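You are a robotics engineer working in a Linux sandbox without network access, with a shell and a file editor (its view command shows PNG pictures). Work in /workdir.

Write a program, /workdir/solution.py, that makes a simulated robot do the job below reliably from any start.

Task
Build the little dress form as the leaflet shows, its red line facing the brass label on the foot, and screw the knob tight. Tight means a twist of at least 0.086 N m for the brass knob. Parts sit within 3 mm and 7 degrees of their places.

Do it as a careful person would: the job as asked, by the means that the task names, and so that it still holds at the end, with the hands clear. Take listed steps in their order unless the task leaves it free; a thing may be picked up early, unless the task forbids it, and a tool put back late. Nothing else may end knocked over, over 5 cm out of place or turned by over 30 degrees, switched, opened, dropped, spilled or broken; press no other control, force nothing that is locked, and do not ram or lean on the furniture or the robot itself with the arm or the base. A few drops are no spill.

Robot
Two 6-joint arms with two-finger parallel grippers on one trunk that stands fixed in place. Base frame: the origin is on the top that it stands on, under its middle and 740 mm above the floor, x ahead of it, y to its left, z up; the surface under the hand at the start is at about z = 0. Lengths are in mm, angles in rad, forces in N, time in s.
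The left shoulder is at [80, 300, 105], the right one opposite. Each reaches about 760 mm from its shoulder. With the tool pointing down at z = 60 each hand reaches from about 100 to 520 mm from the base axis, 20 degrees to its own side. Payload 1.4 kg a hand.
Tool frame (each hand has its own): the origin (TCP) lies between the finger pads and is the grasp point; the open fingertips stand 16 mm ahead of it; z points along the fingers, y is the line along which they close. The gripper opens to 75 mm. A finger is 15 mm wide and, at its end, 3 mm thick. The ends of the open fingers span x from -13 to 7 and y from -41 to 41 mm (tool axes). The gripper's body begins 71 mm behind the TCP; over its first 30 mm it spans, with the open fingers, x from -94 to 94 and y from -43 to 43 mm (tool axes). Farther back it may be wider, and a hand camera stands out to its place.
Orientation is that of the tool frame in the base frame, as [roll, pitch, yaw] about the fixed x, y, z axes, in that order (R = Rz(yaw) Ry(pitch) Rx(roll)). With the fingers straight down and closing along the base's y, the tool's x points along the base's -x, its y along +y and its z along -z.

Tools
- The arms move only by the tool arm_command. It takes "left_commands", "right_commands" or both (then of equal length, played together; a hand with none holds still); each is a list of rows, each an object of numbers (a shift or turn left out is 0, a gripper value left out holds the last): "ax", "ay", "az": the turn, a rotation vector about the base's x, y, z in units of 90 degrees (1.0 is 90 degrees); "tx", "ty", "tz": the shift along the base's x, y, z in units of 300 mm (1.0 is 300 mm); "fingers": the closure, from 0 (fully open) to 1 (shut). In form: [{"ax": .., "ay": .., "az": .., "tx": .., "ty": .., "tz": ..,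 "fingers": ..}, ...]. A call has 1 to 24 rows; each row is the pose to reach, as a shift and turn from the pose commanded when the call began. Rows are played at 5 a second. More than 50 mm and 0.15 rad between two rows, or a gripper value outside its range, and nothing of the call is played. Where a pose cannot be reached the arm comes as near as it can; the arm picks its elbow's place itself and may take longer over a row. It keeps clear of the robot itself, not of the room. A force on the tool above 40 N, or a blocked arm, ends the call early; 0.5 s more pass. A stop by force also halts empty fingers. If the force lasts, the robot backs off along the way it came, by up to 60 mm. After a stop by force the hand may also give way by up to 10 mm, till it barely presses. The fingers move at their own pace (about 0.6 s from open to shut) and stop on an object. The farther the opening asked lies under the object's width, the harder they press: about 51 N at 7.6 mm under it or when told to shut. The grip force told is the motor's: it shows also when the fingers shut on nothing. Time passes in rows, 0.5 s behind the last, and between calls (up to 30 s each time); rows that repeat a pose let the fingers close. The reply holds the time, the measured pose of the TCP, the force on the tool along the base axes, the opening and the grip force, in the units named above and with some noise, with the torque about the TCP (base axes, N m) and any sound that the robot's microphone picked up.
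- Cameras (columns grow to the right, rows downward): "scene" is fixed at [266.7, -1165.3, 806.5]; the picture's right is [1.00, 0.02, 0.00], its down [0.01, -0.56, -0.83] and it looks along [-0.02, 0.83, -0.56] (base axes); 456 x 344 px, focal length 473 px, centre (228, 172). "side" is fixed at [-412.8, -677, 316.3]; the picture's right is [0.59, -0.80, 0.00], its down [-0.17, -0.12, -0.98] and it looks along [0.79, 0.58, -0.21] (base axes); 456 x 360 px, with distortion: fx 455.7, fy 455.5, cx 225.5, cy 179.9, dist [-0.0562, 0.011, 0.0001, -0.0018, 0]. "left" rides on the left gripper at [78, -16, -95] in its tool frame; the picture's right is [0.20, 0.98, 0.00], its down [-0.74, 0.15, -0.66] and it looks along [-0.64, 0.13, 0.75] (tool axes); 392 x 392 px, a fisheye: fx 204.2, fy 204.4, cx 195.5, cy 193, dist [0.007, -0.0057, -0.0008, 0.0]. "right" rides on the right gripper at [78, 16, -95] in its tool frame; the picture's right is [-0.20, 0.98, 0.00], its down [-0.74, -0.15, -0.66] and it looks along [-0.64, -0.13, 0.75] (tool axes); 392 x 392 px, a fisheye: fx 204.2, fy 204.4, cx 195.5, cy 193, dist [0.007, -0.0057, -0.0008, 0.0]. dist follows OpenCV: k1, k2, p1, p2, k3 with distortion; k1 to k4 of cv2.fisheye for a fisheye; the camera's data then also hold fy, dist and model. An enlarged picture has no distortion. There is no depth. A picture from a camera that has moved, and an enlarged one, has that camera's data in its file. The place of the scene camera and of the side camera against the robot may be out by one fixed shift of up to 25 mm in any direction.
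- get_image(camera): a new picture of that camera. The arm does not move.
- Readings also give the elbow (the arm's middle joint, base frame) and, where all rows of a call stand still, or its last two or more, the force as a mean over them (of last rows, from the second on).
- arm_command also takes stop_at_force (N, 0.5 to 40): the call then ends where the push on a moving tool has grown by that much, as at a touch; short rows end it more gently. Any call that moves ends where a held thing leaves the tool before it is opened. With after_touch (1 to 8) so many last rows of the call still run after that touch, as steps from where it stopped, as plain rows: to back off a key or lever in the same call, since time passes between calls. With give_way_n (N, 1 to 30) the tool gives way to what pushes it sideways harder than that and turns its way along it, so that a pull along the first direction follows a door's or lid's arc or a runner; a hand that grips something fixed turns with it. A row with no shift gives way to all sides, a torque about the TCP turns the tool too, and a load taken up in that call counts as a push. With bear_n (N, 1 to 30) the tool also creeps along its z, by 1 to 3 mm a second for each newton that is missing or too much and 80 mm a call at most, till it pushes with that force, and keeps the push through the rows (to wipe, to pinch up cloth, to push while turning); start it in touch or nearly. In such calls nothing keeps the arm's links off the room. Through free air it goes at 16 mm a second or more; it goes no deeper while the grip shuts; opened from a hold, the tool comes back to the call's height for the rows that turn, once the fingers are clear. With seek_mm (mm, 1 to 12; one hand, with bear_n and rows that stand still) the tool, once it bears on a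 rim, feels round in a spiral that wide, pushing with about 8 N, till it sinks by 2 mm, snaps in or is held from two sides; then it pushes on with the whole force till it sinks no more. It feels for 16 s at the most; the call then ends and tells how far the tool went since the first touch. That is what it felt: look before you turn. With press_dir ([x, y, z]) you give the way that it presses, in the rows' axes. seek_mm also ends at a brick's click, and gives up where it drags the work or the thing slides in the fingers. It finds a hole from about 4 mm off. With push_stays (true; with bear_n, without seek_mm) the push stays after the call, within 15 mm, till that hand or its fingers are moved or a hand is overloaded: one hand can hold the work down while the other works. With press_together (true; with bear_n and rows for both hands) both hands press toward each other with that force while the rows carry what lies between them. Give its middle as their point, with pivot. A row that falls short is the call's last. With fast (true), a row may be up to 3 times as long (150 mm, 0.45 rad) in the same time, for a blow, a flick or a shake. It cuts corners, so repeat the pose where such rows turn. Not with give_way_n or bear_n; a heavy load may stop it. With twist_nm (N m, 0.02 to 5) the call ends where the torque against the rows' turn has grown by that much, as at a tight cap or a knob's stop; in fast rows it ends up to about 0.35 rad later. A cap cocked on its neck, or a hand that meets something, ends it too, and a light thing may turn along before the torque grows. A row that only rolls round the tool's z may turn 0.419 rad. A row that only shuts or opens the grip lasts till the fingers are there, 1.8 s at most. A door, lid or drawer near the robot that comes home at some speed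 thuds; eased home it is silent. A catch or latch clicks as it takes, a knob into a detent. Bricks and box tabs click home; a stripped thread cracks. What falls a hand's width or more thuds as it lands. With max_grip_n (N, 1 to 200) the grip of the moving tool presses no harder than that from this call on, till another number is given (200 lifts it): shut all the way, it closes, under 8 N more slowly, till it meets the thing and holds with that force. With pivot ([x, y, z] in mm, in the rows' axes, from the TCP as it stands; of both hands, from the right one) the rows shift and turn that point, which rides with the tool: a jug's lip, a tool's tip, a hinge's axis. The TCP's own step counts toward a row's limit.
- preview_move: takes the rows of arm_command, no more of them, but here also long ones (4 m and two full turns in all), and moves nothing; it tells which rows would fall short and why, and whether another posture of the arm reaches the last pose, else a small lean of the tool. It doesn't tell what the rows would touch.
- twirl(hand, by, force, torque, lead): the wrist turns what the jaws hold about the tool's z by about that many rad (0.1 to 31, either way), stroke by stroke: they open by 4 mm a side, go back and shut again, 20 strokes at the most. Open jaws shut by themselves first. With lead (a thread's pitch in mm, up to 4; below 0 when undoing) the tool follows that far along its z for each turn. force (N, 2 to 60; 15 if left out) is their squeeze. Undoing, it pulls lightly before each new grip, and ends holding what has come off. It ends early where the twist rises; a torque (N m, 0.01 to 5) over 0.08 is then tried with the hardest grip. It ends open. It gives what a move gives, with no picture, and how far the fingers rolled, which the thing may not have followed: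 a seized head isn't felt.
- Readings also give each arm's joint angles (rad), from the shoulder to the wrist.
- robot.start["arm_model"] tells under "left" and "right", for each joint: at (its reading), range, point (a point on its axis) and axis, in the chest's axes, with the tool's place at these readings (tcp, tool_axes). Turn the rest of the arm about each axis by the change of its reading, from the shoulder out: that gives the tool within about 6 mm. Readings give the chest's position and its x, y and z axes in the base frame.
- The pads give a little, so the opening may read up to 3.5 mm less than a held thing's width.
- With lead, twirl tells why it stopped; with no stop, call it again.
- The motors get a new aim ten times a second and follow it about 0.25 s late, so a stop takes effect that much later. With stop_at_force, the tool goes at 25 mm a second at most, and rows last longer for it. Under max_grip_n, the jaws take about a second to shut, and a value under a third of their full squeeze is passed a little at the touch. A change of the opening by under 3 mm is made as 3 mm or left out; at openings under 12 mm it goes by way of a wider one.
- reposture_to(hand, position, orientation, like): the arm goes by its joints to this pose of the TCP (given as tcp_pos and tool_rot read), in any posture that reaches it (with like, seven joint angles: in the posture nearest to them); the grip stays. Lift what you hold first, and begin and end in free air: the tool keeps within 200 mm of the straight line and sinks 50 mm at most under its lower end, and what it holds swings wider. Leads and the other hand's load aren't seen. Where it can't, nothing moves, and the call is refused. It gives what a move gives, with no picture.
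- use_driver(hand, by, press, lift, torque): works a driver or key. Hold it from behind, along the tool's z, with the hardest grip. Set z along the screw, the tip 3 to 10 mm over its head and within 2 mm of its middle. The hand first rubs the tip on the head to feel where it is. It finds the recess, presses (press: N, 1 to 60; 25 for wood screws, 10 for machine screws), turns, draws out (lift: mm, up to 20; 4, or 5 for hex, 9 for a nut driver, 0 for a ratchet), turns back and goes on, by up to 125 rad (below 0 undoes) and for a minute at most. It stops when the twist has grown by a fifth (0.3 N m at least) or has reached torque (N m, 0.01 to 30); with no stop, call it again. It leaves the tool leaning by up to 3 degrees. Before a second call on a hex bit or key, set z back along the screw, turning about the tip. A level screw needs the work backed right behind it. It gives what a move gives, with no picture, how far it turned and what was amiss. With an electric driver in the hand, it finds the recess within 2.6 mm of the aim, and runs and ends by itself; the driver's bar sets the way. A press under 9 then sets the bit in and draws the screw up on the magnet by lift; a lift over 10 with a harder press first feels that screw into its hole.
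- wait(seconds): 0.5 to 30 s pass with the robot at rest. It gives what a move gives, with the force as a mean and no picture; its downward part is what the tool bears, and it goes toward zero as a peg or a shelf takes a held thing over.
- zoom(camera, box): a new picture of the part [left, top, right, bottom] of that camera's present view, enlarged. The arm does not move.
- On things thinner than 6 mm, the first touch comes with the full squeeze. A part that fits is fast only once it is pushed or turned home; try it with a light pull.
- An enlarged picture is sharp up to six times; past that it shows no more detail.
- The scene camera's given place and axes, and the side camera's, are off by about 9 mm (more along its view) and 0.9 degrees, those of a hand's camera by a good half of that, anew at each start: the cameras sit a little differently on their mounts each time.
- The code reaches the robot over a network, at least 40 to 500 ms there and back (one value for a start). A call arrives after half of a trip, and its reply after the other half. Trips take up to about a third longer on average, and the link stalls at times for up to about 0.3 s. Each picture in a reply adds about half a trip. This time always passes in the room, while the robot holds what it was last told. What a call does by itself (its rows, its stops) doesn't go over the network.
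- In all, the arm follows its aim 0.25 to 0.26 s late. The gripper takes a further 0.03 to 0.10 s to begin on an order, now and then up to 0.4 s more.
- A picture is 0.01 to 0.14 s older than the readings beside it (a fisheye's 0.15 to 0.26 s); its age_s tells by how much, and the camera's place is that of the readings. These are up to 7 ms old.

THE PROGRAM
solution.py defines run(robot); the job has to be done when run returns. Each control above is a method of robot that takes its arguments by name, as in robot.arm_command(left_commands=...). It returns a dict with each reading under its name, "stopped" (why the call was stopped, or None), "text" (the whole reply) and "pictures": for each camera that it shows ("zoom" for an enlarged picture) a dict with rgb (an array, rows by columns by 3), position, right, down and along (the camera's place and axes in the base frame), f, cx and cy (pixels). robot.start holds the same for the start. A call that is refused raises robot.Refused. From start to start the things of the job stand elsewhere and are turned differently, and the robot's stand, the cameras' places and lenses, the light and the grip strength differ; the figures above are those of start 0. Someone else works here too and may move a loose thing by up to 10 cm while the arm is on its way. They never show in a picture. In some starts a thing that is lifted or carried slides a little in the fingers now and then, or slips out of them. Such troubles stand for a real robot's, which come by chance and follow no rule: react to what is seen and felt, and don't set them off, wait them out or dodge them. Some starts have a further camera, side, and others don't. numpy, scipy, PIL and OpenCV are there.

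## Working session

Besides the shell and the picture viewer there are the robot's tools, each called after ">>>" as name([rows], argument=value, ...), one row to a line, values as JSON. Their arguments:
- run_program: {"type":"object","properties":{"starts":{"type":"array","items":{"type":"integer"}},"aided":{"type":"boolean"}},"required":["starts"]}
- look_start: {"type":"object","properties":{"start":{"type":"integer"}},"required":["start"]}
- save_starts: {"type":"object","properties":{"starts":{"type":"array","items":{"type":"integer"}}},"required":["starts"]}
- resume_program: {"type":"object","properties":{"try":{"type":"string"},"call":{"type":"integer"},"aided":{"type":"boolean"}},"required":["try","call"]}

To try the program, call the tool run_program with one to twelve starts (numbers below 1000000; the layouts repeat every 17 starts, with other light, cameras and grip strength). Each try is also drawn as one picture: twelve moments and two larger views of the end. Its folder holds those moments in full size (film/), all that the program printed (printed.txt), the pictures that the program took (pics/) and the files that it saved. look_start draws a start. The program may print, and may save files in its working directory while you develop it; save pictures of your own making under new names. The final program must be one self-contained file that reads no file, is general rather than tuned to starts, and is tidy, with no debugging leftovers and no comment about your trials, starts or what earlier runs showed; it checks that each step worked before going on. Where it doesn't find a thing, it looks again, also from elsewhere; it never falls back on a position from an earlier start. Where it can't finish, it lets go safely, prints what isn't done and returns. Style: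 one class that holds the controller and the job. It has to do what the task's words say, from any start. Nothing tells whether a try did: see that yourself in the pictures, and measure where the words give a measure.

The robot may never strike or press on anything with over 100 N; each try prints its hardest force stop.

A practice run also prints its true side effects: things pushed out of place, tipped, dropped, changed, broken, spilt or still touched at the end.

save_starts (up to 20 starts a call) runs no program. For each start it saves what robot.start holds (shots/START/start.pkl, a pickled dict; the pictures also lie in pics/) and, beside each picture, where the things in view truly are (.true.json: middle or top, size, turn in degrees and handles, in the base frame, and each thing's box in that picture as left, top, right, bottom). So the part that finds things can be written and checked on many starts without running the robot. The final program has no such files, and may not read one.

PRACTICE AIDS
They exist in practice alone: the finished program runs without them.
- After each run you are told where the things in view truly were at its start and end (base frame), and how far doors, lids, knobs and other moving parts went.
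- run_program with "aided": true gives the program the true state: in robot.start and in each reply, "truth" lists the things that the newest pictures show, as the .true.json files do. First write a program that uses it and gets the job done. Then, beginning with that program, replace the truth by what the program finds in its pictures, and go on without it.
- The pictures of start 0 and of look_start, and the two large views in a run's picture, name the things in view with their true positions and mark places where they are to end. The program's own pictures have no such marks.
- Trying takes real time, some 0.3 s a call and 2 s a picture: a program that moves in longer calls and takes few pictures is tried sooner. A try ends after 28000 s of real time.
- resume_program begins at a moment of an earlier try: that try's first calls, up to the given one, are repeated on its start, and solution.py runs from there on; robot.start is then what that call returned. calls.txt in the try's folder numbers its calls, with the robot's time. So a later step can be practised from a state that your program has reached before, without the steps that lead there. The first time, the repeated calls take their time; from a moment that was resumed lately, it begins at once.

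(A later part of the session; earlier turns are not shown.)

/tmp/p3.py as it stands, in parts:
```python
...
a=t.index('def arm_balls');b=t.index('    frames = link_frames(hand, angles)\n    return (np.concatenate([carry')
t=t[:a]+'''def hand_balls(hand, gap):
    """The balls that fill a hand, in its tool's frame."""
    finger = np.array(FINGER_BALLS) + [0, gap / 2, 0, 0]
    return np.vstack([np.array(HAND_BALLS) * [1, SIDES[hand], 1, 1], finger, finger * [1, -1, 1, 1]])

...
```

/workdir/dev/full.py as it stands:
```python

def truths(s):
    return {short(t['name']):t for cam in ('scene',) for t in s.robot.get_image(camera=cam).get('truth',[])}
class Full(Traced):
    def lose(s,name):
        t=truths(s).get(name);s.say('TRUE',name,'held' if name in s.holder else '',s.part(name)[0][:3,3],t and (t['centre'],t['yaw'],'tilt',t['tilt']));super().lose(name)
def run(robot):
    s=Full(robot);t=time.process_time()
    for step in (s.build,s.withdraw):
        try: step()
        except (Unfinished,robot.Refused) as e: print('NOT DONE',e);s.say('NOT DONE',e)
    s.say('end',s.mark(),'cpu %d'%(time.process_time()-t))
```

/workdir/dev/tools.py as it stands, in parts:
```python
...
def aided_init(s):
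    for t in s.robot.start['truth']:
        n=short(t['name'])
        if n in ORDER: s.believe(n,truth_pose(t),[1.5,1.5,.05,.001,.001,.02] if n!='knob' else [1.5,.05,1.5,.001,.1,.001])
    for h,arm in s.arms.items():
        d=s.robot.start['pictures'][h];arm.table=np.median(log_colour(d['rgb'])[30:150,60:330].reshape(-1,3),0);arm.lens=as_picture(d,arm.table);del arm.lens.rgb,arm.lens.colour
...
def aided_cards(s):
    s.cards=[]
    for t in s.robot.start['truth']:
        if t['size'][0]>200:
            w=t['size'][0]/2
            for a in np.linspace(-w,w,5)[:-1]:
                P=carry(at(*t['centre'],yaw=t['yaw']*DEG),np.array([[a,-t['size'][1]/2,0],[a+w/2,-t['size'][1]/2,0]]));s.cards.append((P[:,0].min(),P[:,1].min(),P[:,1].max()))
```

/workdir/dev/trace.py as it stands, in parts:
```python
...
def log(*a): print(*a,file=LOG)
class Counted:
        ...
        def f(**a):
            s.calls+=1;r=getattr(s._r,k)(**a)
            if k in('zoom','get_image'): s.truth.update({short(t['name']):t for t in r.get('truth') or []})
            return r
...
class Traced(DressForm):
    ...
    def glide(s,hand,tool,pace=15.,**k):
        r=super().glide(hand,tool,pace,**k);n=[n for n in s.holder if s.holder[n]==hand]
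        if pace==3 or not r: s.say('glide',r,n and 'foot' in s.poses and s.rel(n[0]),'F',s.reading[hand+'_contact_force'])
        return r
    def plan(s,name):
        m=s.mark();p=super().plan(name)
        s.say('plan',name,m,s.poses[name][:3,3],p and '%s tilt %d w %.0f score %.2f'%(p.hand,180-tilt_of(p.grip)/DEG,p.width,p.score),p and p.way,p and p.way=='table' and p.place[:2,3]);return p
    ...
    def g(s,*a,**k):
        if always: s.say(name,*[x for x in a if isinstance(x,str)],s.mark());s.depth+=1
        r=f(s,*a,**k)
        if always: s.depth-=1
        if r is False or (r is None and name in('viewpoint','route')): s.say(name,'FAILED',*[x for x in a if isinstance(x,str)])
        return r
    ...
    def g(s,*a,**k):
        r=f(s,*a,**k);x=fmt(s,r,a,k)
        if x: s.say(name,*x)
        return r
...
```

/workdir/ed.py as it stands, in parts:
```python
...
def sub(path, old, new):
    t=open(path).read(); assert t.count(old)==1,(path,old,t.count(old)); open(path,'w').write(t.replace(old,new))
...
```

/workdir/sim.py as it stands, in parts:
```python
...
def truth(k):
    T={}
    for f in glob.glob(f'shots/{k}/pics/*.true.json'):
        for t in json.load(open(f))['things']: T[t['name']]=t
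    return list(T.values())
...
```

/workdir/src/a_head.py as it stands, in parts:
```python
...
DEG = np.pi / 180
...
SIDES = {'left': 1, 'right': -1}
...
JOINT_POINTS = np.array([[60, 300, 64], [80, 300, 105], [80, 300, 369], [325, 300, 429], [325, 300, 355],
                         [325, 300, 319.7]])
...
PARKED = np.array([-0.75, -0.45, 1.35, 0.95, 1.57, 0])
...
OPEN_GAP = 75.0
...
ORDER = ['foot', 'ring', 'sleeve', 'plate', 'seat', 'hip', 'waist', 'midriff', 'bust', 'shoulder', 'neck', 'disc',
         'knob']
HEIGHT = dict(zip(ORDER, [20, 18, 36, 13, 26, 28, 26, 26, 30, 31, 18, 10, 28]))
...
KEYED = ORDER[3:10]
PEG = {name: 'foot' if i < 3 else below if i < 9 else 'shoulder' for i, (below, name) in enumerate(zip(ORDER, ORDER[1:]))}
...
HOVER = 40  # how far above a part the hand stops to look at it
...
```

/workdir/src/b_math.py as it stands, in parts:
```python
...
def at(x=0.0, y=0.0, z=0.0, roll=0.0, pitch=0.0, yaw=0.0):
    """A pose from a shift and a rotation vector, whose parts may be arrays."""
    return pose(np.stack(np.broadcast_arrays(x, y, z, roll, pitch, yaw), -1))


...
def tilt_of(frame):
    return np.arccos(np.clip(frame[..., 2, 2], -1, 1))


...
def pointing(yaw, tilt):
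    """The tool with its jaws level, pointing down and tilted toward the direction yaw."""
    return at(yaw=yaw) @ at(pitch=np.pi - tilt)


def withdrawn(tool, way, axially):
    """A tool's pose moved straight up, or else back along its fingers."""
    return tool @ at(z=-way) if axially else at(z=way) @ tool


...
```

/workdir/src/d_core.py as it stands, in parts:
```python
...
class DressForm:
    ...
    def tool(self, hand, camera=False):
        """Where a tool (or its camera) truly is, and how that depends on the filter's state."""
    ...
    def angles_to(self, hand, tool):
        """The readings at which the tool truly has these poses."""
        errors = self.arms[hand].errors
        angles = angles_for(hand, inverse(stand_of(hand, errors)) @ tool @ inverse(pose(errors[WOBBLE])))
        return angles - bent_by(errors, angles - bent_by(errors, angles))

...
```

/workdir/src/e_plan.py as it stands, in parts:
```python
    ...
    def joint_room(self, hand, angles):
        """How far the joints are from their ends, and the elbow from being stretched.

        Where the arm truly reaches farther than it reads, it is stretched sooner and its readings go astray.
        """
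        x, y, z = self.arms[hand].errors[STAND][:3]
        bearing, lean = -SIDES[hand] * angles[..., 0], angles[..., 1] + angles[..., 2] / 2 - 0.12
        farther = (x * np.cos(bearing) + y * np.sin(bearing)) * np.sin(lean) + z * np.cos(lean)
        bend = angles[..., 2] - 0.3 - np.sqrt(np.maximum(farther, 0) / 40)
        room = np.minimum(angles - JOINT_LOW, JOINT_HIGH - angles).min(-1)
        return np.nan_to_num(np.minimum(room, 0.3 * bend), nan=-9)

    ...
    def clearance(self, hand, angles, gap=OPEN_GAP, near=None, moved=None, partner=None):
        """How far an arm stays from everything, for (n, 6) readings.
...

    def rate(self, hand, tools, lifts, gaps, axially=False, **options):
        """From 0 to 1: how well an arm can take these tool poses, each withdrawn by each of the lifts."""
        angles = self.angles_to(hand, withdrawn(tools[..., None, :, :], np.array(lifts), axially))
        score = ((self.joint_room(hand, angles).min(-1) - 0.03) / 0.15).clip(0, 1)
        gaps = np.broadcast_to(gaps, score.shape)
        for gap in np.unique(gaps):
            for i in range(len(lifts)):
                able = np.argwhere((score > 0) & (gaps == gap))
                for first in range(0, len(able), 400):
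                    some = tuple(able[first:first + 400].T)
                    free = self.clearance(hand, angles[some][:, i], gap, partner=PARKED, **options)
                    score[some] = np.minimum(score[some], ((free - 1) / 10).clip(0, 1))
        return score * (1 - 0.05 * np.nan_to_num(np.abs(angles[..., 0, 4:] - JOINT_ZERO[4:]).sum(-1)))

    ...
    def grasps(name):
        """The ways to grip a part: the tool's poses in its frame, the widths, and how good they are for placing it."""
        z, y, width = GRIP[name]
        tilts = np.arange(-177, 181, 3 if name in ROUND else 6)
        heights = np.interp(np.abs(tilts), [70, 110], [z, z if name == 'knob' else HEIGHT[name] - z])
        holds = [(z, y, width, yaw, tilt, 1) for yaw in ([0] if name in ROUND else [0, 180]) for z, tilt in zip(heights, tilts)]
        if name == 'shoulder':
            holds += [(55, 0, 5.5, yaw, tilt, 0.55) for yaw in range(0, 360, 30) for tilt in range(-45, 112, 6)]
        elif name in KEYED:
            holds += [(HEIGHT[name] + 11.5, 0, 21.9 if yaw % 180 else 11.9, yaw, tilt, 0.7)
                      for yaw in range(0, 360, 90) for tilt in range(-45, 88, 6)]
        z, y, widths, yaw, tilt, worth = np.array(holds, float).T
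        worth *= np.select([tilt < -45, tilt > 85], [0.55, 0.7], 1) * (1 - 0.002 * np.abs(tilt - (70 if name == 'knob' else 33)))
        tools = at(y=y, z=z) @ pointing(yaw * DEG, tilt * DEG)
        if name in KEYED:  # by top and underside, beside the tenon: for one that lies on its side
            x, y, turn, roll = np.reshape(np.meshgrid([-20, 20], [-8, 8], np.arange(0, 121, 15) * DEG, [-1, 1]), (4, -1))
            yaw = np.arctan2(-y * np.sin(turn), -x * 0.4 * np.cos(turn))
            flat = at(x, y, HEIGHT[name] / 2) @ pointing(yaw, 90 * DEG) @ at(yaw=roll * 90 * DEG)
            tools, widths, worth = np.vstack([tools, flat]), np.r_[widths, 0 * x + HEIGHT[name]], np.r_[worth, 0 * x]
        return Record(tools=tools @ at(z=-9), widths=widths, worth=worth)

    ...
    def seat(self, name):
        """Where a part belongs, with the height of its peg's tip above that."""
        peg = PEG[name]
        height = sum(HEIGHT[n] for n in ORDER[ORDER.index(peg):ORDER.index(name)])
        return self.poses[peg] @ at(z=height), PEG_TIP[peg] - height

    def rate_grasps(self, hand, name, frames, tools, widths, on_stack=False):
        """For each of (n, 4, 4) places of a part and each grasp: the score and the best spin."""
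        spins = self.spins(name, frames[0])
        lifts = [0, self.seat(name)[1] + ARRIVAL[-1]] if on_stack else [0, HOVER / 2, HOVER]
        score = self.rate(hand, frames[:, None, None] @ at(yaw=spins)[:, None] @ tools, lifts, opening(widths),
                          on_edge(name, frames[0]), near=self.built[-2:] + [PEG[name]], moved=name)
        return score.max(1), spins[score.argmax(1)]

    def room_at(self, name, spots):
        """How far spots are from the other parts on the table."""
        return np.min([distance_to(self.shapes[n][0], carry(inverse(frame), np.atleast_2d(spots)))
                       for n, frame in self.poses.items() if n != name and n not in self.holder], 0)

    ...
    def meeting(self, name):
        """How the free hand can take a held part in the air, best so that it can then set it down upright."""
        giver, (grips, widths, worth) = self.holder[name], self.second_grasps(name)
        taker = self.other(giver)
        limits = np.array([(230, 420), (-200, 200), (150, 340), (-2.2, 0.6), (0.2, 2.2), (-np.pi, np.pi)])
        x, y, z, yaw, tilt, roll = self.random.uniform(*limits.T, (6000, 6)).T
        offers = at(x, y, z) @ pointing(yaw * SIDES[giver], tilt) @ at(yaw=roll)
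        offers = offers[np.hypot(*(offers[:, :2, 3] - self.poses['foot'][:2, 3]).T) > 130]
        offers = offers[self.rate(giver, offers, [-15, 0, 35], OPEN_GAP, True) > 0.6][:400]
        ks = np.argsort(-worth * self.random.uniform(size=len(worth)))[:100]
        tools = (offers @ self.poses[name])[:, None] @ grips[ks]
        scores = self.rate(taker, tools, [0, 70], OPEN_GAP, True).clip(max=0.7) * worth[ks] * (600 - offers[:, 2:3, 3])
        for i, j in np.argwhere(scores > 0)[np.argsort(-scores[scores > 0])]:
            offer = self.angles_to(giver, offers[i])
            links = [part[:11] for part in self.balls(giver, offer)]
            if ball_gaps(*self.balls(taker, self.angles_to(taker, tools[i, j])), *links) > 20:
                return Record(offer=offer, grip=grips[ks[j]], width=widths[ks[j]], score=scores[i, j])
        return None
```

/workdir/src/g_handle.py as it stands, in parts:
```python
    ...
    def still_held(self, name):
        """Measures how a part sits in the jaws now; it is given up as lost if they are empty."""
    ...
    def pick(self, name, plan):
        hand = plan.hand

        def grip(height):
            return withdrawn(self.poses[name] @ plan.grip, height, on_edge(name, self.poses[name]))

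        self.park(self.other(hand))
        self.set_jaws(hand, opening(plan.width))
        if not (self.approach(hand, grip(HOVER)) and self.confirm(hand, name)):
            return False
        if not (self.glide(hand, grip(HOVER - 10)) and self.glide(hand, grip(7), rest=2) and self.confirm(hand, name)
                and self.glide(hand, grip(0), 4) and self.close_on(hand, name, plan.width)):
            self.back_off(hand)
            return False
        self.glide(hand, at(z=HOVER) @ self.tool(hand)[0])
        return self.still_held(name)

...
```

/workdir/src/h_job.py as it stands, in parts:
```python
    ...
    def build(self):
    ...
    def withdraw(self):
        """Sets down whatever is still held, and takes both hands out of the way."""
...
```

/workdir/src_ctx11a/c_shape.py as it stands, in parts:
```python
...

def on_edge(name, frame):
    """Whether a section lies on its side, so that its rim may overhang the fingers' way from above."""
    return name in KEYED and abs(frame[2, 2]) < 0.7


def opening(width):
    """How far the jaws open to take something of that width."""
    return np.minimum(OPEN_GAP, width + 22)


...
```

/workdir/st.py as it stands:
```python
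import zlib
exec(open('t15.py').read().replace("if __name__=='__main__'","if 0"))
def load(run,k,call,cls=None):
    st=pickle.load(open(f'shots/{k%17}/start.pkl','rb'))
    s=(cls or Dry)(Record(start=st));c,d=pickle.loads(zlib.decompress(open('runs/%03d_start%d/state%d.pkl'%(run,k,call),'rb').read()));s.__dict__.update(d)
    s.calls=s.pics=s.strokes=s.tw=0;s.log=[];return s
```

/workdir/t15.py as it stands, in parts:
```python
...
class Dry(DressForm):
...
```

```bash
cd /workdir; cat ed.py; cat > e18.py <<'E'
from ed import *
sub(C,'''def opening(width):''','''def cramped(frame):
    """Whether a part lies so near an arm's base that the hand has no room straight above it."""
    return np.hypot(*(np.abs(frame[:2, 3]) - JOINT_POINTS[0, :2])) < 115


def opening(width):''')
sub(E,'''        tools = at(y=y, z=z) @ pointing(yaw * DEG, tilt * DEG)
''','''        tools = at(y=y, z=z) @ pointing(yaw * DEG, tilt * DEG)
        back = (tilt > -55) & (tilt < -20)  # with the very tips, for a part that is hard to reach
        short = np.where(z > HEIGHT[name], 10 * (widths > 6), 0).clip(5)
        tips = (at(short * np.cos(yaw * DEG), short * np.sin(yaw * DEG)) @ tools)[back]
        tools, widths, worth = np.vstack([tools, tips]), np.r_[widths, widths[back]], np.r_[worth, worth[back] / 4]
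''')
sub(E,'''        score = self.rate(hand, frames[:, None, None] @ at(yaw=spins)[:, None] @ tools, lifts, opening(widths),
                          on_edge(name, frames[0]), near=self.built[-2:] + [PEG[name]], moved=name)''','''        axially = not on_stack and (on_edge(name, frames[0]) or cramped(frames[0]))
        score = self.rate(hand, frames[:, None, None] @ at(yaw=spins)[:, None] @ tools, lifts, opening(widths),
                          axially, near=self.built[-2:] + [PEG[name]], moved=name)''')
sub(G,'''        hand = plan.hand

        def grip(height):
            return withdrawn(self.poses[name] @ plan.grip, height, on_edge(name, self.poses[name]))
''','''        hand, frame = plan.hand, self.poses[name]

        def grip(height):
            return withdrawn(self.poses[name] @ plan.grip, height, on_edge(name, frame) or cramped(frame))
''')
sub(G,'''        self.glide(hand, at(z=HOVER) @ self.tool(hand)[0])
        return self.still_held(name)''','''        self.glide(hand, withdrawn(self.tool(hand)[0], HOVER, cramped(frame)))
        return self.still_held(name)''')
E
PYTHONPATH=. python e18.py; ./mk dev/tools.py dev/trace.py dev/full.py; grep -n "GRIP\b" src/*.py | head -20; time SH='[25,0,-7]' ./dry
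```

```text
import re
def sub(path, old, new):
    t=open(path).read(); assert t.count(old)==1,(path,old,t.count(old)); open(path,'w').write(t.replace(old,new))
def method(path,name,new):
    t=open(path).read()
    m=re.search(r'    def %s\(.*?(?=\n    def |\n    @static|\n    # ---|\Z)'%name,t,re.S);assert m,name
    open(path,'w').write(t[:m.start()]+(new.strip('\n')+'\n' if new else '')+t[m.end()+(not new):])
A,B,C,D,E,F,G,H='src/a_head.py src/b_math.py src/c_shape.py src/d_core.py src/e_plan.py src/f_find.py src/g_handle.py src/h_job.py'.split()
src/a_head.py:104:GRIP = {'ring': (12.5, 0, 54), 'sleeve': (25, 0, 32), 'plate': (11.5, 0, 54), 'seat': (15, 1.9, 58.6),
src/a_head.py:127:KNOB_GRIP = 13  # how high the jaws hold the mounted knob, well clear of the disc
src/e_plan.py:191:        z, y, width = GRIP[name]
src/e_plan.py:272:            score = 0.1 * due * take[hand][0][0] * np.where(np.isin(grasps.widths, [GRIP[name][2], HEIGHT[name]]), 1, 0.3)
src/h_job.py:9:                tools = at(z=KNOB_GRIP) @ pointing(np.arange(180, -180, -5) * DEG, tilt * DEG) @ at(z=-9)
src/h_job.py:47:                if abs(self.gap(hand) - GRIP['knob'][2]) < 2.5:
0 309 211 19s l20 l20
1 101 78 5s mid:0.00 NOT DONE neither hand can bring the midriff to the stack
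2 309 213 23s noroute-<genexpr> noroute-<genexpr> noroute-<genexpr> knol>:0.22 r18 r18
3 284 199 20s midl>:0.48 busl:0.50 shor>:0.43 shol:0.52 necl:0.36 disl:0.27 r19 r19
4 294 205 18s slel>:0.11 shol:0.52 necl:0.55 disl>:0.47 disl:0.57 r19 r19
5 372 302 53s wail:0.59 shor>:0.43 shor:0.52 necrH:0.10 necrH:0.10 necrH:0.10 necrH:0.10 necrH:0.10 necrH:0.10 necrH:0.10 necrH:0.10 NOT DONE the neck does not go on
6 321 210 24s noroute-travel noroute-travel NOWATCH NOWATCH necl:0.33 disl>:0.26 disl:0.27 knol>:0.36 NOWATCH r19 r19
7 294 205 26s shor>:0.43 shol:0.52 necl:0.41 disl:0.43 knor>:0.35 l19 l19
8 294 205 24s slel:0.28 busl>:0.32 necl:0.27 disl:0.26 l19 l19
9 273 193 19s rinr:0.32 shor:0.50 l20 l20
10 292 199 18s noroute-travel shor>:0.45 shor:0.53 necr:0.57 NOWATCH disl>:0.48 NOWATCH r20 r20
11 285 199 21s noroute-travel l19 l19
12 297 205 18s l20 l20
13 306 211 21s shor>:0.41 shol:0.49 knol>:0.45 r20 r20
14 287 199 21s shol:0.47 l20 l20
15 286 199 17s r19 r19
16 325 219 26s l17 l17
real	3m12.206s
user	5m54.429s
sys	0m21.867s
```

```bash
cd /workdir; cat > t37.py <<'E'
exec(open('st.py').read())
np.set_printoptions(precision=2,suppress=True,linewidth=200)
k,name=1,'midriff'
st=pickle.load(open(f'shots/{k}/start.pkl','rb'));st['truth']=truth(k)
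s=Dry(Record(start=st));aided_init(s);aided_cards(s);s.wall=680
h='right'
for sh in([10,0,-3],[15,0,-4],[20,0,-5],[25,0,-7]):
    s.arms[h].errors[6:9]=sh;g=s.grasps(name);f=s.poses[name]
    T=f@g.tools;W=g.widths;L=np.array([0,20,40.]);q=s.angles_to(h,T[:,None]@at(z=-L));room=s.joint_room(h,q)
    ok=np.flatnonzero(room.min(1)>.0);cl=np.array([s.clearance(h,q[j],opening(W[j]),near=['foot'],moved=name,partner=PARKED) for j in ok])
    for i in np.argsort(-cl.min(1))[:3]: print(sh,room[ok[i]],cl[i],W[ok[i]],T[ok[i]][:3,2],T[ok[i]][:3,3],g.worth[ok[i]])
k=5
st=pickle.load(open(f'shots/{k}/start.pkl','rb'));st['truth']=truth(k)
s=Dry(Record(start=st));aided_init(s);aided_cards(s);s.wall=680
print({n:s.poses[n][:2,3] for n in ('foot','neck')})
s.built=ORDER[:10]
for n in s.built[1:]: s.poses[n]=s.seat(n)[0]
name='neck'
for sh in([0,0,0],[15,0,-4],[25,0,-7],[-25,0,3]):
  for h in SIDES:
    s.arms[h].errors[6:9]=sh;g=s.grasps(name)
    give=s.rate_grasps(h,name,s.seat(name)[0][None],g.tools,g.widths,True)[0][0];take=s.rate_grasps(h,name,s.poses[name][None],g.tools,g.widths)[0][0]
    tl=np.round(180-tilt_of(g.tools)/DEG)
    print(sh,h,'give %.2f'%give.max(),tl[give>0][[0,-1]] if give.any() else '','take %.2f'%take.max())
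E
python t37.py
```

```text
[10, 0, -3] [0.18 0.11 0.03] [ 8.96 17.04 23.53] 21.9 [-0.62  0.13 -0.78] [ 167.32 -300.26   44.49] 0.1498
[10, 0, -3] [0.22 0.14 0.07] [ 6.66 12.49 22.46] 21.9 [-0.53  0.11 -0.84] [ 166.58 -300.1    45.05] 0.15189999999999998
[10, 0, -3] [0.16 0.08 0.01] [ 6.54 15.93 20.84] 21.9 [-0.69  0.15 -0.71] [ 158.22 -298.32   43.86] 0.5908
[15, 0, -4] [0.18 0.11 0.03] [ 5.93 13.95 21.39] 21.9 [-0.62  0.13 -0.78] [ 167.32 -300.26   44.49] 0.1498
[15, 0, -4] [0.22 0.14 0.06] [ 3.74  9.53 19.63] 21.9 [-0.53  0.11 -0.84] [ 166.58 -300.1    45.05] 0.15189999999999998
[15, 0, -4] [0.16 0.08 0.01] [ 3.47 12.75 18.7 ] 21.9 [-0.69  0.15 -0.71] [ 158.22 -298.32   43.86] 0.5908
[20, 0, -5] [0.18 0.11 0.03] [ 2.93 10.89 19.25] 21.9 [-0.62  0.13 -0.78] [ 167.32 -300.26   44.49] 0.1498
[20, 0, -5] [0.22 0.14 0.06] [ 0.85  6.6  16.86] 21.9 [-0.53  0.11 -0.84] [ 166.58 -300.1    45.05] 0.15189999999999998
[20, 0, -5] [0.16 0.08 0.01] [ 0.44  9.61 16.59] 21.9 [-0.69  0.15 -0.71] [ 158.22 -298.32   43.86] 0.5908
[25, 0, -7] [0.18 0.1  0.03] [-0.09  8.06 16.93] 21.9 [-0.62  0.13 -0.78] [ 167.32 -300.26   44.49] 0.1498
[25, 0, -7] [0.21 0.13 0.06] [-2.14  3.87 14.51] 21.9 [-0.53  0.11 -0.84] [ 166.58 -300.1    45.05] 0.15189999999999998
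[25, 0, -7] [0.16 0.08 0.01] [-2.58  6.7  14.29] 21.9 [-0.69  0.15 -0.71] [ 158.22 -298.32   43.86] 0.5908
{'foot': array([440., -38.]), 'neck': array([279., -73.])}
[0, 0, 0] left give 0.99 [ 78. 117.] take 1.00
[0, 0, 0] right give 0.99 [84. 54.] take 1.00
[15, 0, -4] left give 1.00 [ 78. 117.] take 0.99
[15, 0, -4] right give 0.99 [84. 54.] take 1.00
[25, 0, -7] left give 1.00 [ 63. 117.] take 0.99
[25, 0, -7] right give 0.99 [54. 51.] take 1.00
[-25, 0, 3] left give 0.99 [ 54. 117.] take 1.00
[-25, 0, 3] right give 0.99 [ 81. 114.] take 0.99
```

```bash
cd /workdir; cat > e19.py <<'E'
from ed import *
sub(B,'''def withdrawn(tool, way, axially):
    """A tool's pose moved straight up, or else back along its fingers."""
    return tool @ at(z=-way) if axially else at(z=way) @ tool''','''def withdrawn(tool, way, curl):
    """A tool's pose moved straight up if `curl` is None, or else back along its fingers, pitching by that per mm."""
    return at(z=way) @ tool if curl is None else tool @ at(z=-way, pitch=curl * way)''')
t=open(C).read()
i,j=t.index('def on_edge'),t.index('def opening')
open(C,'w').write(t[:i]+'''def curl_for(name, frame):
    """How the hand comes to a part on the table and leaves it, in the terms of withdrawn()."""
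    if np.hypot(*(np.abs(frame[:2, 3]) - JOINT_POINTS[0, :2])) < 115:
        return -0.006  # so near an arm's base there is no room straight above
    return 0 if name in KEYED and abs(frame[2, 2]) < 0.7 else None  # a section on its side overhangs the way


'''+t[j:])
sub(E,'''        axially = not on_stack and (on_edge(name, frames[0]) or cramped(frames[0]))
''','''        curl = None if on_stack else curl_for(name, frames[0])
''')
sub(E,'''                          axially, near=self''','''                          curl, near=self''')
sub(E,'gaps, axially=False, **','gaps, curl=None, **')
sub(E,'np.array(lifts), axially))','np.array(lifts), curl))')
sub(E,'[-15, 0, 35], OPEN_GAP, True)','[-15, 0, 35], OPEN_GAP, curl=0)')
sub(E,'[0, 70], OPEN_GAP, True)','[0, 70], OPEN_GAP, curl=0)')
sub(G,'''        hand, frame = plan.hand, self.poses[name]
''','''        hand, curl = plan.hand, curl_for(name, self.poses[name])
''')
sub(G,'height, on_edge(name, frame) or cramped(frame))','height, curl)')
sub(G,'HOVER, cramped(frame)))','HOVER, curl or None))')
sub(E,'back = (tilt > -55) & (tilt < -20)','back = (tilt > -55) & (tilt < -25)')
sub(E,'''for yaw in range(0, 360, 90) for tilt in range(-45, 88, 6)]''','''for yaw in range(0, 360, 90) for tilt in range(-51, 88, 6)]''')
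E
PYTHONPATH=. python e19.py; ./mk dev/tools.py dev/trace.py dev/full.py; sed -i 's/T\[:,None\]@at(z=-L)/withdrawn(T[:,None],L,-.006)/' t37.py; python t37.py | head -12; cat > t38.py <<'E'
exec(open('st.py').read())
np.set_printoptions(precision=2,suppress=True,linewidth=200)
k=5
st=pickle.load(open(f'shots/{k}/start.pkl','rb'));st['truth']=truth(k)
class D2(Dry):
    def hand_over(s,name):
        print(s.log,{n:f[:3,3] for n,f in s.poses.items()},s.holder,s.built);raise SystemExit
s=D2(Record(start=st));aided_init(s);aided_cards(s);s.wall=680;[a.errors.__setitem__(slice(6,9),[25,0,-7]) for a in s.arms.values()];s.calls=s.pics=s.strokes=s.tw=0;s.log=[]
s.build()
E
python t38.py
```

```text
[10, 0, -3] [0.14 0.12 0.1 ] [12.1  17.5  24.01] 21.9 [-0.69  0.15 -0.71] [ 168.01 -300.4    43.86] 0.1477
[10, 0, -3] [0.12 0.09 0.07] [ 9.35 16.21 23.43] 21.9 [-0.76  0.16 -0.63] [ 158.84 -298.45   43.16] 0.32032
[10, 0, -3] [0.1  0.08 0.06] [ 9.35 22.38 27.88] 21.9 [-0.76  0.16 -0.63] [ 168.62 -300.53   43.16] 0.08008
[15, 0, -4] [0.11 0.08 0.07] [ 9.35 19.14 25.78] 21.9 [-0.76  0.16 -0.63] [ 168.62 -300.53   43.16] 0.08008
[15, 0, -4] [0.15 0.12 0.1 ] [ 8.93 14.41 21.06] 21.9 [-0.69  0.15 -0.71] [ 168.01 -300.4    43.86] 0.1477
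[15, 0, -4] [0.12 0.1  0.08] [ 6.68 13.03 20.39] 21.9 [-0.76  0.16 -0.63] [ 158.84 -298.45   43.16] 0.32032
[20, 0, -5] [0.11 0.08 0.07] [ 9.35 15.93 23.36] 21.9 [-0.76  0.16 -0.63] [ 168.62 -300.53   43.16] 0.08008
[20, 0, -5] [0.15 0.12 0.1 ] [ 5.79 11.33 18.15] 21.9 [-0.69  0.15 -0.71] [ 168.01 -300.4    43.86] 0.1477
[20, 0, -5] [0.13 0.1  0.08] [ 3.48  9.88 17.39] 21.9 [-0.76  0.16 -0.63] [ 158.84 -298.45   43.16] 0.32032
[25, 0, -7] [0.11 0.08 0.06] [ 6.13 12.93 20.61] 21.9 [-0.76  0.16 -0.63] [ 168.62 -300.53   43.16] 0.08008
[25, 0, -7] [0.15 0.11 0.09] [ 2.69  8.46 15.56] 21.9 [-0.69  0.15 -0.71] [ 168.01 -300.4    43.86] 0.1477
[25, 0, -7] [0.13 0.09 0.07] [ 0.34  6.93 14.71] 21.9 [-0.76  0.16 -0.63] [ 158.84 -298.45   43.16] 0.32032
['rinr:0.75', 'sler:0.90', 'plal:0.91', 'seal:0.61', 'hipr>:0.67', 'hipl:0.96', 'wail:0.59', 'midr>:0.58', 'midl:0.74', 'busl:0.62', 'shor>:0.43', 'shor:0.52', 'necrH:0.10'] {'foot': array([440., -38.,   0.]), 'ring': array([440., -38.,  20.]), 'sleeve': array([440., -38.,  38.]), 'plate': array([440., -38.,  74.]), 'seat': array([440., -38.,  87.]), 'hip': array([440., -38., 113.]), 'waist': array([440., -38., 141.]), 'midriff': array([440., -38., 167.]), 'bust': array([440., -38., 193.]), 'shoulder': array([440., -38., 223.]), 'neck': array([-1.88,  0.05, 20.85]), 'disc': array([332., 134.,   0.]), 'knob': array([ 469.82, -301.57,   11.  ])} {'neck': 'right'} ['foot', 'ring', 'sleeve', 'plate', 'seat', 'hip', 'waist', 'midriff', 'bust', 'shoulder']
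```

```bash
cd /workdir; grep -n -B6 -A4 "STOPPED.*[fF]orce" runs/059_start67/log.txt | cut -c1-200 | head -50; head -c 1500 runs/059_start67/calls.txt; grep -n -i "force" runs/059_start67/calls.txt | head -5 | cut -c1-300
```

```text
51-   106 arrive right [-4.34  1.74 -7.31]
52-       p040 r wais 0.99 plat 0.94 knob 0.75
53-       p041 r <ring 474,-147 q0.98 t0>
54-   106 plan ring #78 [ 490.3  -154.76    0.  ] left tilt 42 w 54 score 0.93 stack False
55-   106 pick ring #78
56-   114  move FAILED left
57:   121  STOPPED stopped in row 9 (left hand): the force on the tool passed its limit at 40 N (the readings are from after the stop); the commanded pose is now the measured one
58-   122  move FAILED left
59-   123  arrive left [  0.17   5.99 -17.74]
60-        p042 l !plat 0.07 !ring 0.04
61-        p043 l !plat 0.08
1 0.8 s reposture_to
2 0.9 s get_image
3 2.8 s arm_command
4 3.7 s reposture_to
5 3.8 s get_image
6 5.7 s arm_command
7 7.5 s arm_command
8 7.6 s get_image
9 8.6 s zoom
10 8.9 s zoom
11 9.4 s zoom
12 10.7 s zoom
13 11.3 s zoom
14 11.6 s zoom
15 12.1 s zoom
16 12.6 s zoom
17 15.1 s arm_command
18 15.2 s get_image
19 16.0 s zoom
20 18.5 s arm_command
21 18.6 s get_image
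22 20.9 s arm_command
23 21.0 s get_image
24 24.3 s arm_command
25 24.4 s get_image
26 25.2 s zoom
27 26.0 s zoom
28 26.6 s zoom
29 27.2 s zoom
30 27.8 s zoom
31 31.4 s arm_command
32 31.5 s get_image
33 32.4 s zoom
34 33.4 s zoom
35 33.9 s zoom
36 34.5 s zoom
37 35.0 s zoom
38 37.9 s arm_command
39 38.0 s get_image
40 41.4 s arm_command
41 41.5 s get_image
42 46.4 s arm_command
43 48.2 s arm_command
44 48.4 s get_image
45 50.7 s arm_command
46 50.8 s get_image
47 53.2 s arm_command
48 53.3 s get_image
49 55.0 s arm_command
50 55.1 s get_image
51 58.0 s arm_command
52 58.1 s get_image
53 61.9 s arm_command
54 62.0 s get_image
55 65.4 s arm_command
56 65.6 s get_image
57 69.5 s arm_command
58 69.6 s get_image
59 74.5 s arm_command
60 77.5 s arm_command
61 78.7 s arm_command
62 83.6 s arm_command
63 85.3 s arm_command
64 85.4 s get_image
65 87.7 s arm_command
66 87.8 s zoom
67 89.3 s arm_command
68 90.8 s arm_command
69 90.9 s zoom
70 91.2 s zoom
71 91.6 s get_image
72 93.9 s arm_command
73 95.3 s arm_command
74 100.2 s arm_command
75 102.0 s arm_command
76 106.1 s arm_command
77 106.2 s get_image
78 106.8 s zoom
```

```bash
cd /workdir; sed -i 's|np.maximum(farther, 0) / 40|np.maximum(farther, 0) / 60|' src/e_plan.py; ./mk dev/tools.py dev/trace.py dev/full.py; SH='[25,0,-7]' ./dry;  SH='[-25,0,3]' ./dry
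```

```text
0 309 211 18s l20 l20
1 311 211 17s midr>:0.04 r20 r20
2 298 205 20s knol:0.35 r19 r19
3 284 199 18s midl>:0.48 busl:0.50 shor>:0.43 shol:0.52 necl:0.36 disl:0.27 r19 r19
4 295 205 17s slel>:0.11 shol:0.52 r19 r19
5 283 199 22s noroute-travel noroute-travel shor>:0.43 shor:0.52 necr:0.18 disr:0.21 r19 r19
6 308 205 19s noroute-travel noroute-travel NOWATCH NOWATCH necl:0.33 disl>:0.26 disl:0.27 knol>:0.36 r19 r19
7 284 199 20s shor>:0.43 shol:0.52 necl:0.50 disl:0.52 knor>:0.35 l20 l20
8 294 205 21s slel:0.28 busl>:0.37 necl:0.37 disl:0.26 l19 l19
9 261 187 13s rinr:0.27 hipr:0.55 shor:0.50 l20 l20
10 292 199 16s noroute-travel shor>:0.45 shor:0.53 necr:0.57 NOWATCH disl>:0.48 NOWATCH r20 r20
11 271 193 18s seal:0.58 noroute-travel noroute-travel l19 l19
12 297 205 16s l20 l20
13 306 211 19s shor>:0.41 shol:0.49 knol>:0.45 r20 r20
14 287 199 18s shol:0.47 l20 l20
15 286 199 15s r19 r19
16 322 219 23s l17 l17
0 310 211 17s knor:0.54 l19 l19
1 309 211 15s midr>:0.49 r20 r20
2 296 205 18s knol:0.50 r20 r20
3 271 195 14s busl:0.59 shor>:0.43 shol:0.51 r18 r18
4 281 199 15s noroute-travel l20 l20
5 283 199 20s noroute-travel shor>:0.43 shor:0.52 necr:0.20 disr:0.24 r20 r20
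6 284 196 15s noroute-travel NOWATCH knol>:0.36 r19 r19
7 286 199 17s shor>:0.44 shol:0.53 knor>:0.35 l20 l20
8 280 199 18s necl:0.37 disl:0.27 l20 l20
9 259 187 13s l19 l19
10 294 202 15s shor>:0.44 shor:0.53 NOWATCH r19 r19
11 285 199 17s l19 l19
12 311 211 16s noroute-travel l19 l19
13 283 199 15s shor>:0.42 shol:0.50 knol>:0.45 r19 r19
14 286 199 16s shol:0.48 l20 l20
15 287 199 14s hipl:0.56 r19 r19
16 311 211 20s l20 l20
```

```bash
cd /workdir; cat > t39.py <<'E'
exec(open('st.py').read())
rng=np.random.default_rng(int(sys.argv[1]))
for k in map(int,sys.argv[2:]):
  for rep in range(4):
    st=pickle.load(open(f'shots/{k}/start.pkl','rb'));st['truth']=truth(k)
    s=Dry(Record(start=st));aided_init(s);aided_cards(s);s.wall=680;s.calls=s.pics=s.strokes=s.tw=0;s.log=[]
    sh=rng.normal(size=2)*13
    for a,x in zip(s.arms.values(),sh): a.errors[6:9]=x,-3,-max(x,0)/4
    f=s.poses['foot']
    for _ in range(200):
        a=rng.uniform(0,7);g=at(*rng.uniform(50,100)*np.array([np.cos(a),np.sin(a)]))@f
        if s.room_at('foot',g[:3,3]+[0,0,5])[0]>62 and all(g[0,3]<fr-50 for fr,lo,hi in s.cards if lo-50<g[1,3]<hi+50): break
    else: continue
    s.poses['foot']=g;s.built=ORDER[:9]
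    for n in s.built[1:]: s.poses[n]=s.seat(n)[0]
    try: s.build();s.withdraw()
    except Unfinished as e: s.log.append('NOT DONE '+str(e))
    print(k,f[:2,3].astype(int),g[:2,3].astype(int),sh.astype(int),' '.join(s.log),flush=True)
E
export OMP_NUM_THREADS=1; python t39.py 1 0 1 2 3 4 5 6 7 > a.txt 2>&1 & python t39.py 2 8 9 10 11 12 13 14 15 16 > b.txt 2>&1; wait; cat a.txt b.txt | sed -E 's/ [a-z]{4}:(0\.[4-9].|1\.00)//g; s/ [a-z]{4}>:0\.[4-9].//g; s/ insp//g; s/noroute-/nr-/g; s/ [lr](19|20)//g' | cut -c1-170
```

```text
0 [ 349 -125] [400 -42] [ 4 10]
0 [ 349 -125] [ 411 -158] [11  5]
0 [ 349 -125] [310 -63] [4 3]
0 [ 349 -125] [358 -62] [ 0 -3]
1 [261  35] [165  10] [ 0 -3]
1 [261  35] [210  -3] [-35 -24]
1 [261  35] [314 -25] [2 2] kno:0.00 kno:0.00 kno:0.00 kno:0.00 NOT DONE neither hand can bring the knob to the stack
1 [261  35] [199  -3] [8 8]
2 [324 233] [354 184] [2 1]
2 [324 233] [366 191] [ 7 11]
2 [324 233] [353 146] [ 9 -6]
2 [324 233] [302 145] [ 2 -6]
3 [221 195] [128 173] [-21   3] NOWATCH neclH:0.10 neclH:0.10 neclH:0.10 neclH:0.10 neclH:0.10 neclH:0.10 neclH:0.10 neclH:0.10 NOT DONE the neck does not go on
3 [221 195] [207 282] [-10   9] nec:0.00 NOT DONE neither hand can bring the neck to the stack
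3 [221 195] [248 257] [-21 -15] r17 r17
3 [221 195] [243 261] [5 6] necl:0.38
4 [407  90] [352 100] [-1 -3]
4 [407  90] [436  12] [-1  0] necl:0.25 disl>:0.26 disl:0.27
4 [407  90] [381   3] [-8 11]
4 [407  90] [426 187] [15  4]
5 [440 -38] [494  -7] [22 -1] necrH:0.10 necrH:0.10 necrH:0.10 necrH:0.10 necrH:0.10 necrH:0.10 necrH:0.10 necrH:0.10 NOT DONE the neck does not go on
5 [440 -38] [482  15] [-2 11] necrH:0.10 neclH:0.10 neclH:0.10 nr-travel nr-travel nr-<genexpr> nr-<genexpr> nr-<genexpr> neclH:0.10 neclH:0.10 neclH:0.10 neclH:0.10 necl
5 [440 -38] [360 -41] [-9  6]
5 [440 -38] [379   2] [ 19 -19] necl:0.36 disl:0.27
6 [185 157] [194 220] [ 33 -13] NOWATCH necrH:0.10 neclH:0.10 neclH:0.10 neclH:0.10 neclH:0.10 neclH:0.10 neclH:0.10 neclH:0.10 NOT DONE the neck does not go on
6 [185 157] [123  80] [-10  -6]
6 [185 157] [230  91] [-5  3]
6 [185 157] [134 137] [ -4 -12] NOWATCH necl:0.37 disl>:0.36 NOWATCH NOWATCH
7 [379  25] [424  85] [-14  18]
7 [379  25] [426 -34] [ 6 -5] kno:0.00 kno:0.00 kno:0.00 necr:0.34 kno:0.00 disr:0.27 kno:0.00 NOT DONE neither hand can bring the knob to the stack
7 [379  25] [317  45] [  3 -15]
7 [379  25] [322  48] [-13 -11]
8 [401   4] [446 -26] [ 2 -6] necl>:0.10 necrH:0.10 necrH:0.10 necrH:0.10 necrH:0.10 necrH:0.10 necrH:0.10 necrH:0.10 necrH:0.10 NOT DONE the neck does not go on
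8 [401   4] [414  55] [23 14] necl:0.36 disl:0.32
8 [401   4] [360 -37] [ 3 -7]
8 [401   4] [320  18] [ -4 -10]
9 [ 318 -103] [263 -79] [ 7 -7]
9 [ 318 -103] [259 -26] [10  2]
9 [ 318 -103] [ 322 -195] [ 26 -21]
9 [ 318 -103] [ 247 -139] [2 3]
10 [134 128] [81 97] [-14  -5] r14 r14
10 [134 128] [ 44 170] [-24  14] shor>:0.30 shor:0.33 NOWATCH neclH:0.10 neclH:0.10 neclH:0.10 neclH:0.10 neclH:0.10 neclH:0.10 neclH:0.10 neclH:0.10 NOT DONE the neck do
10 [134 128] [ 76 145] [30  3] NOWATCH necr:0.38 NOWATCH NOWATCH NOWATCH
10 [134 128] [108  78] [ 8 -2] r16 r16
11 [325 -13] [365 -80] [-1  8]
11 [325 -13] [412   5] [6 0] necr:0.36 disl:0.27
11 [325 -13] [416  -6] [-1 -9] necr:0.36 disl:0.27
11 [325 -13] [259 -11] [ 2 14]
12 [184 -38] [120   3] [-8  1] r18 r18
12 [184 -38] [191  33] [ 0 -5]
12 [184 -38] [144  48] [-10 -20]
12 [184 -38] [192  39] [11  8]
13 [298 233] [294 137] [-5 24]
13 [298 233] [390 268] [-25  11]
13 [298 233] [228 176] [21  9] NOWATCH necl:0.36 disl>:0.34 disl:0.39
13 [298 233] [252 145] [ -6 -17]
14 [392 109] [330  49] [-7 -1]
14 [392 109] [367 158] [-10   7]
14 [392 109] [391  48] [0 6]
14 [392 109] [439  79] [ 2 -4] necl:0.36 disl:0.35
15 [274 119] [262 200] [  8 -11]
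15 [274 119] [334 161] [ 14 -18]
15 [274 119] [267 176] [-6  0]
15 [274 119] [351 155] [ -1 -17]
16 [377 244] [413 310] [-27   9]
16 [377 244] [387 296] [-11  13]
16 [377 244] [372 297] [-14 -11]
16 [377 244] [329 280] [11 -2] l15 l15
```

```bash
cd /workdir; for d in runs/04[4-9]_* runs/05[0-2]_* runs/059_*; do [ -f $d/log.txt ] && echo -n "$(basename $d|sed 's/_start/:/')=$(grep -o 'lose [a-z]*' $d/log.txt | cut -c6-9 | tr '\n' ',') "; done; echo; ls runs/059_start61 | grep -v '^p[0-9]\|^state'
```

```text
044:31=midr, 045:28=ring,slee,slee,seat,wais,shou,shou,knob, 045:32=seat,hip,shou, 045:33=seat,wais,bust,shou,shou,shou,knob, 045:40=ring,slee,plat,seat,seat,hip,wais, 046:40= 047:33=shou, 048:41=midr,knob,knob, 048:42=slee,bust,bust, 048:43= 048:44= 048:45=neck, 048:46=plat,shou,shou, 048:47=knob,knob,knob,knob,knob, 048:48=shou, 048:49=wais,bust, 048:50= 048:51=plat, 048:52=knob,knob, 049:41= 050:47= 051:47= 052:53= 052:54= 052:55=disc, 052:56=hip,disc, 052:57=wais,disc,knob,knob,knob,knob,knob,knob,knob,knob,knob, 052:58= 052:59=shou,disc, 052:60=knob,knob,slee,shou,slee, 052:61=foot,seat,hip, 052:62=foot, 052:63= 052:64= 059:53= 059:57=knob, 059:59=slee,bust, 059:61=bust, 059:64= 059:65=midr,bust,knob, 059:66=ring, 059:67=ring,plat,ring,plat,ring, 059:68=wais, 059:69=slee, 059:70=slee, 059:71=midr, 
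calls.txt
film
film.png
log.txt
pics
printed.txt
solution.py
views.pkl
```

```bash
cd /workdir; cp -r src src_ctx12a; ./mk dev/tools.py dev/trace.py dev/full.py; cat dev/full.py
```

```text
def truths(s):
    return {short(t['name']):t for cam in ('scene',) for t in s.robot.get_image(camera=cam).get('truth',[])}
class Full(Traced):
    def lose(s,name):
        t=truths(s).get(name);s.say('TRUE',name,'held' if name in s.holder else '',s.part(name)[0][:3,3],t and (t['centre'],t['yaw'],'tilt',t['tilt']));super().lose(name)
def run(robot):
    s=Full(robot);t=time.process_time()
    for step in (s.build,s.withdraw):
        try: step()
        except (Unfinished,robot.Refused) as e: print('NOT DONE',e);s.say('NOT DONE',e)
    s.say('end',s.mark(),'cpu %d'%(time.process_time()-t))
```

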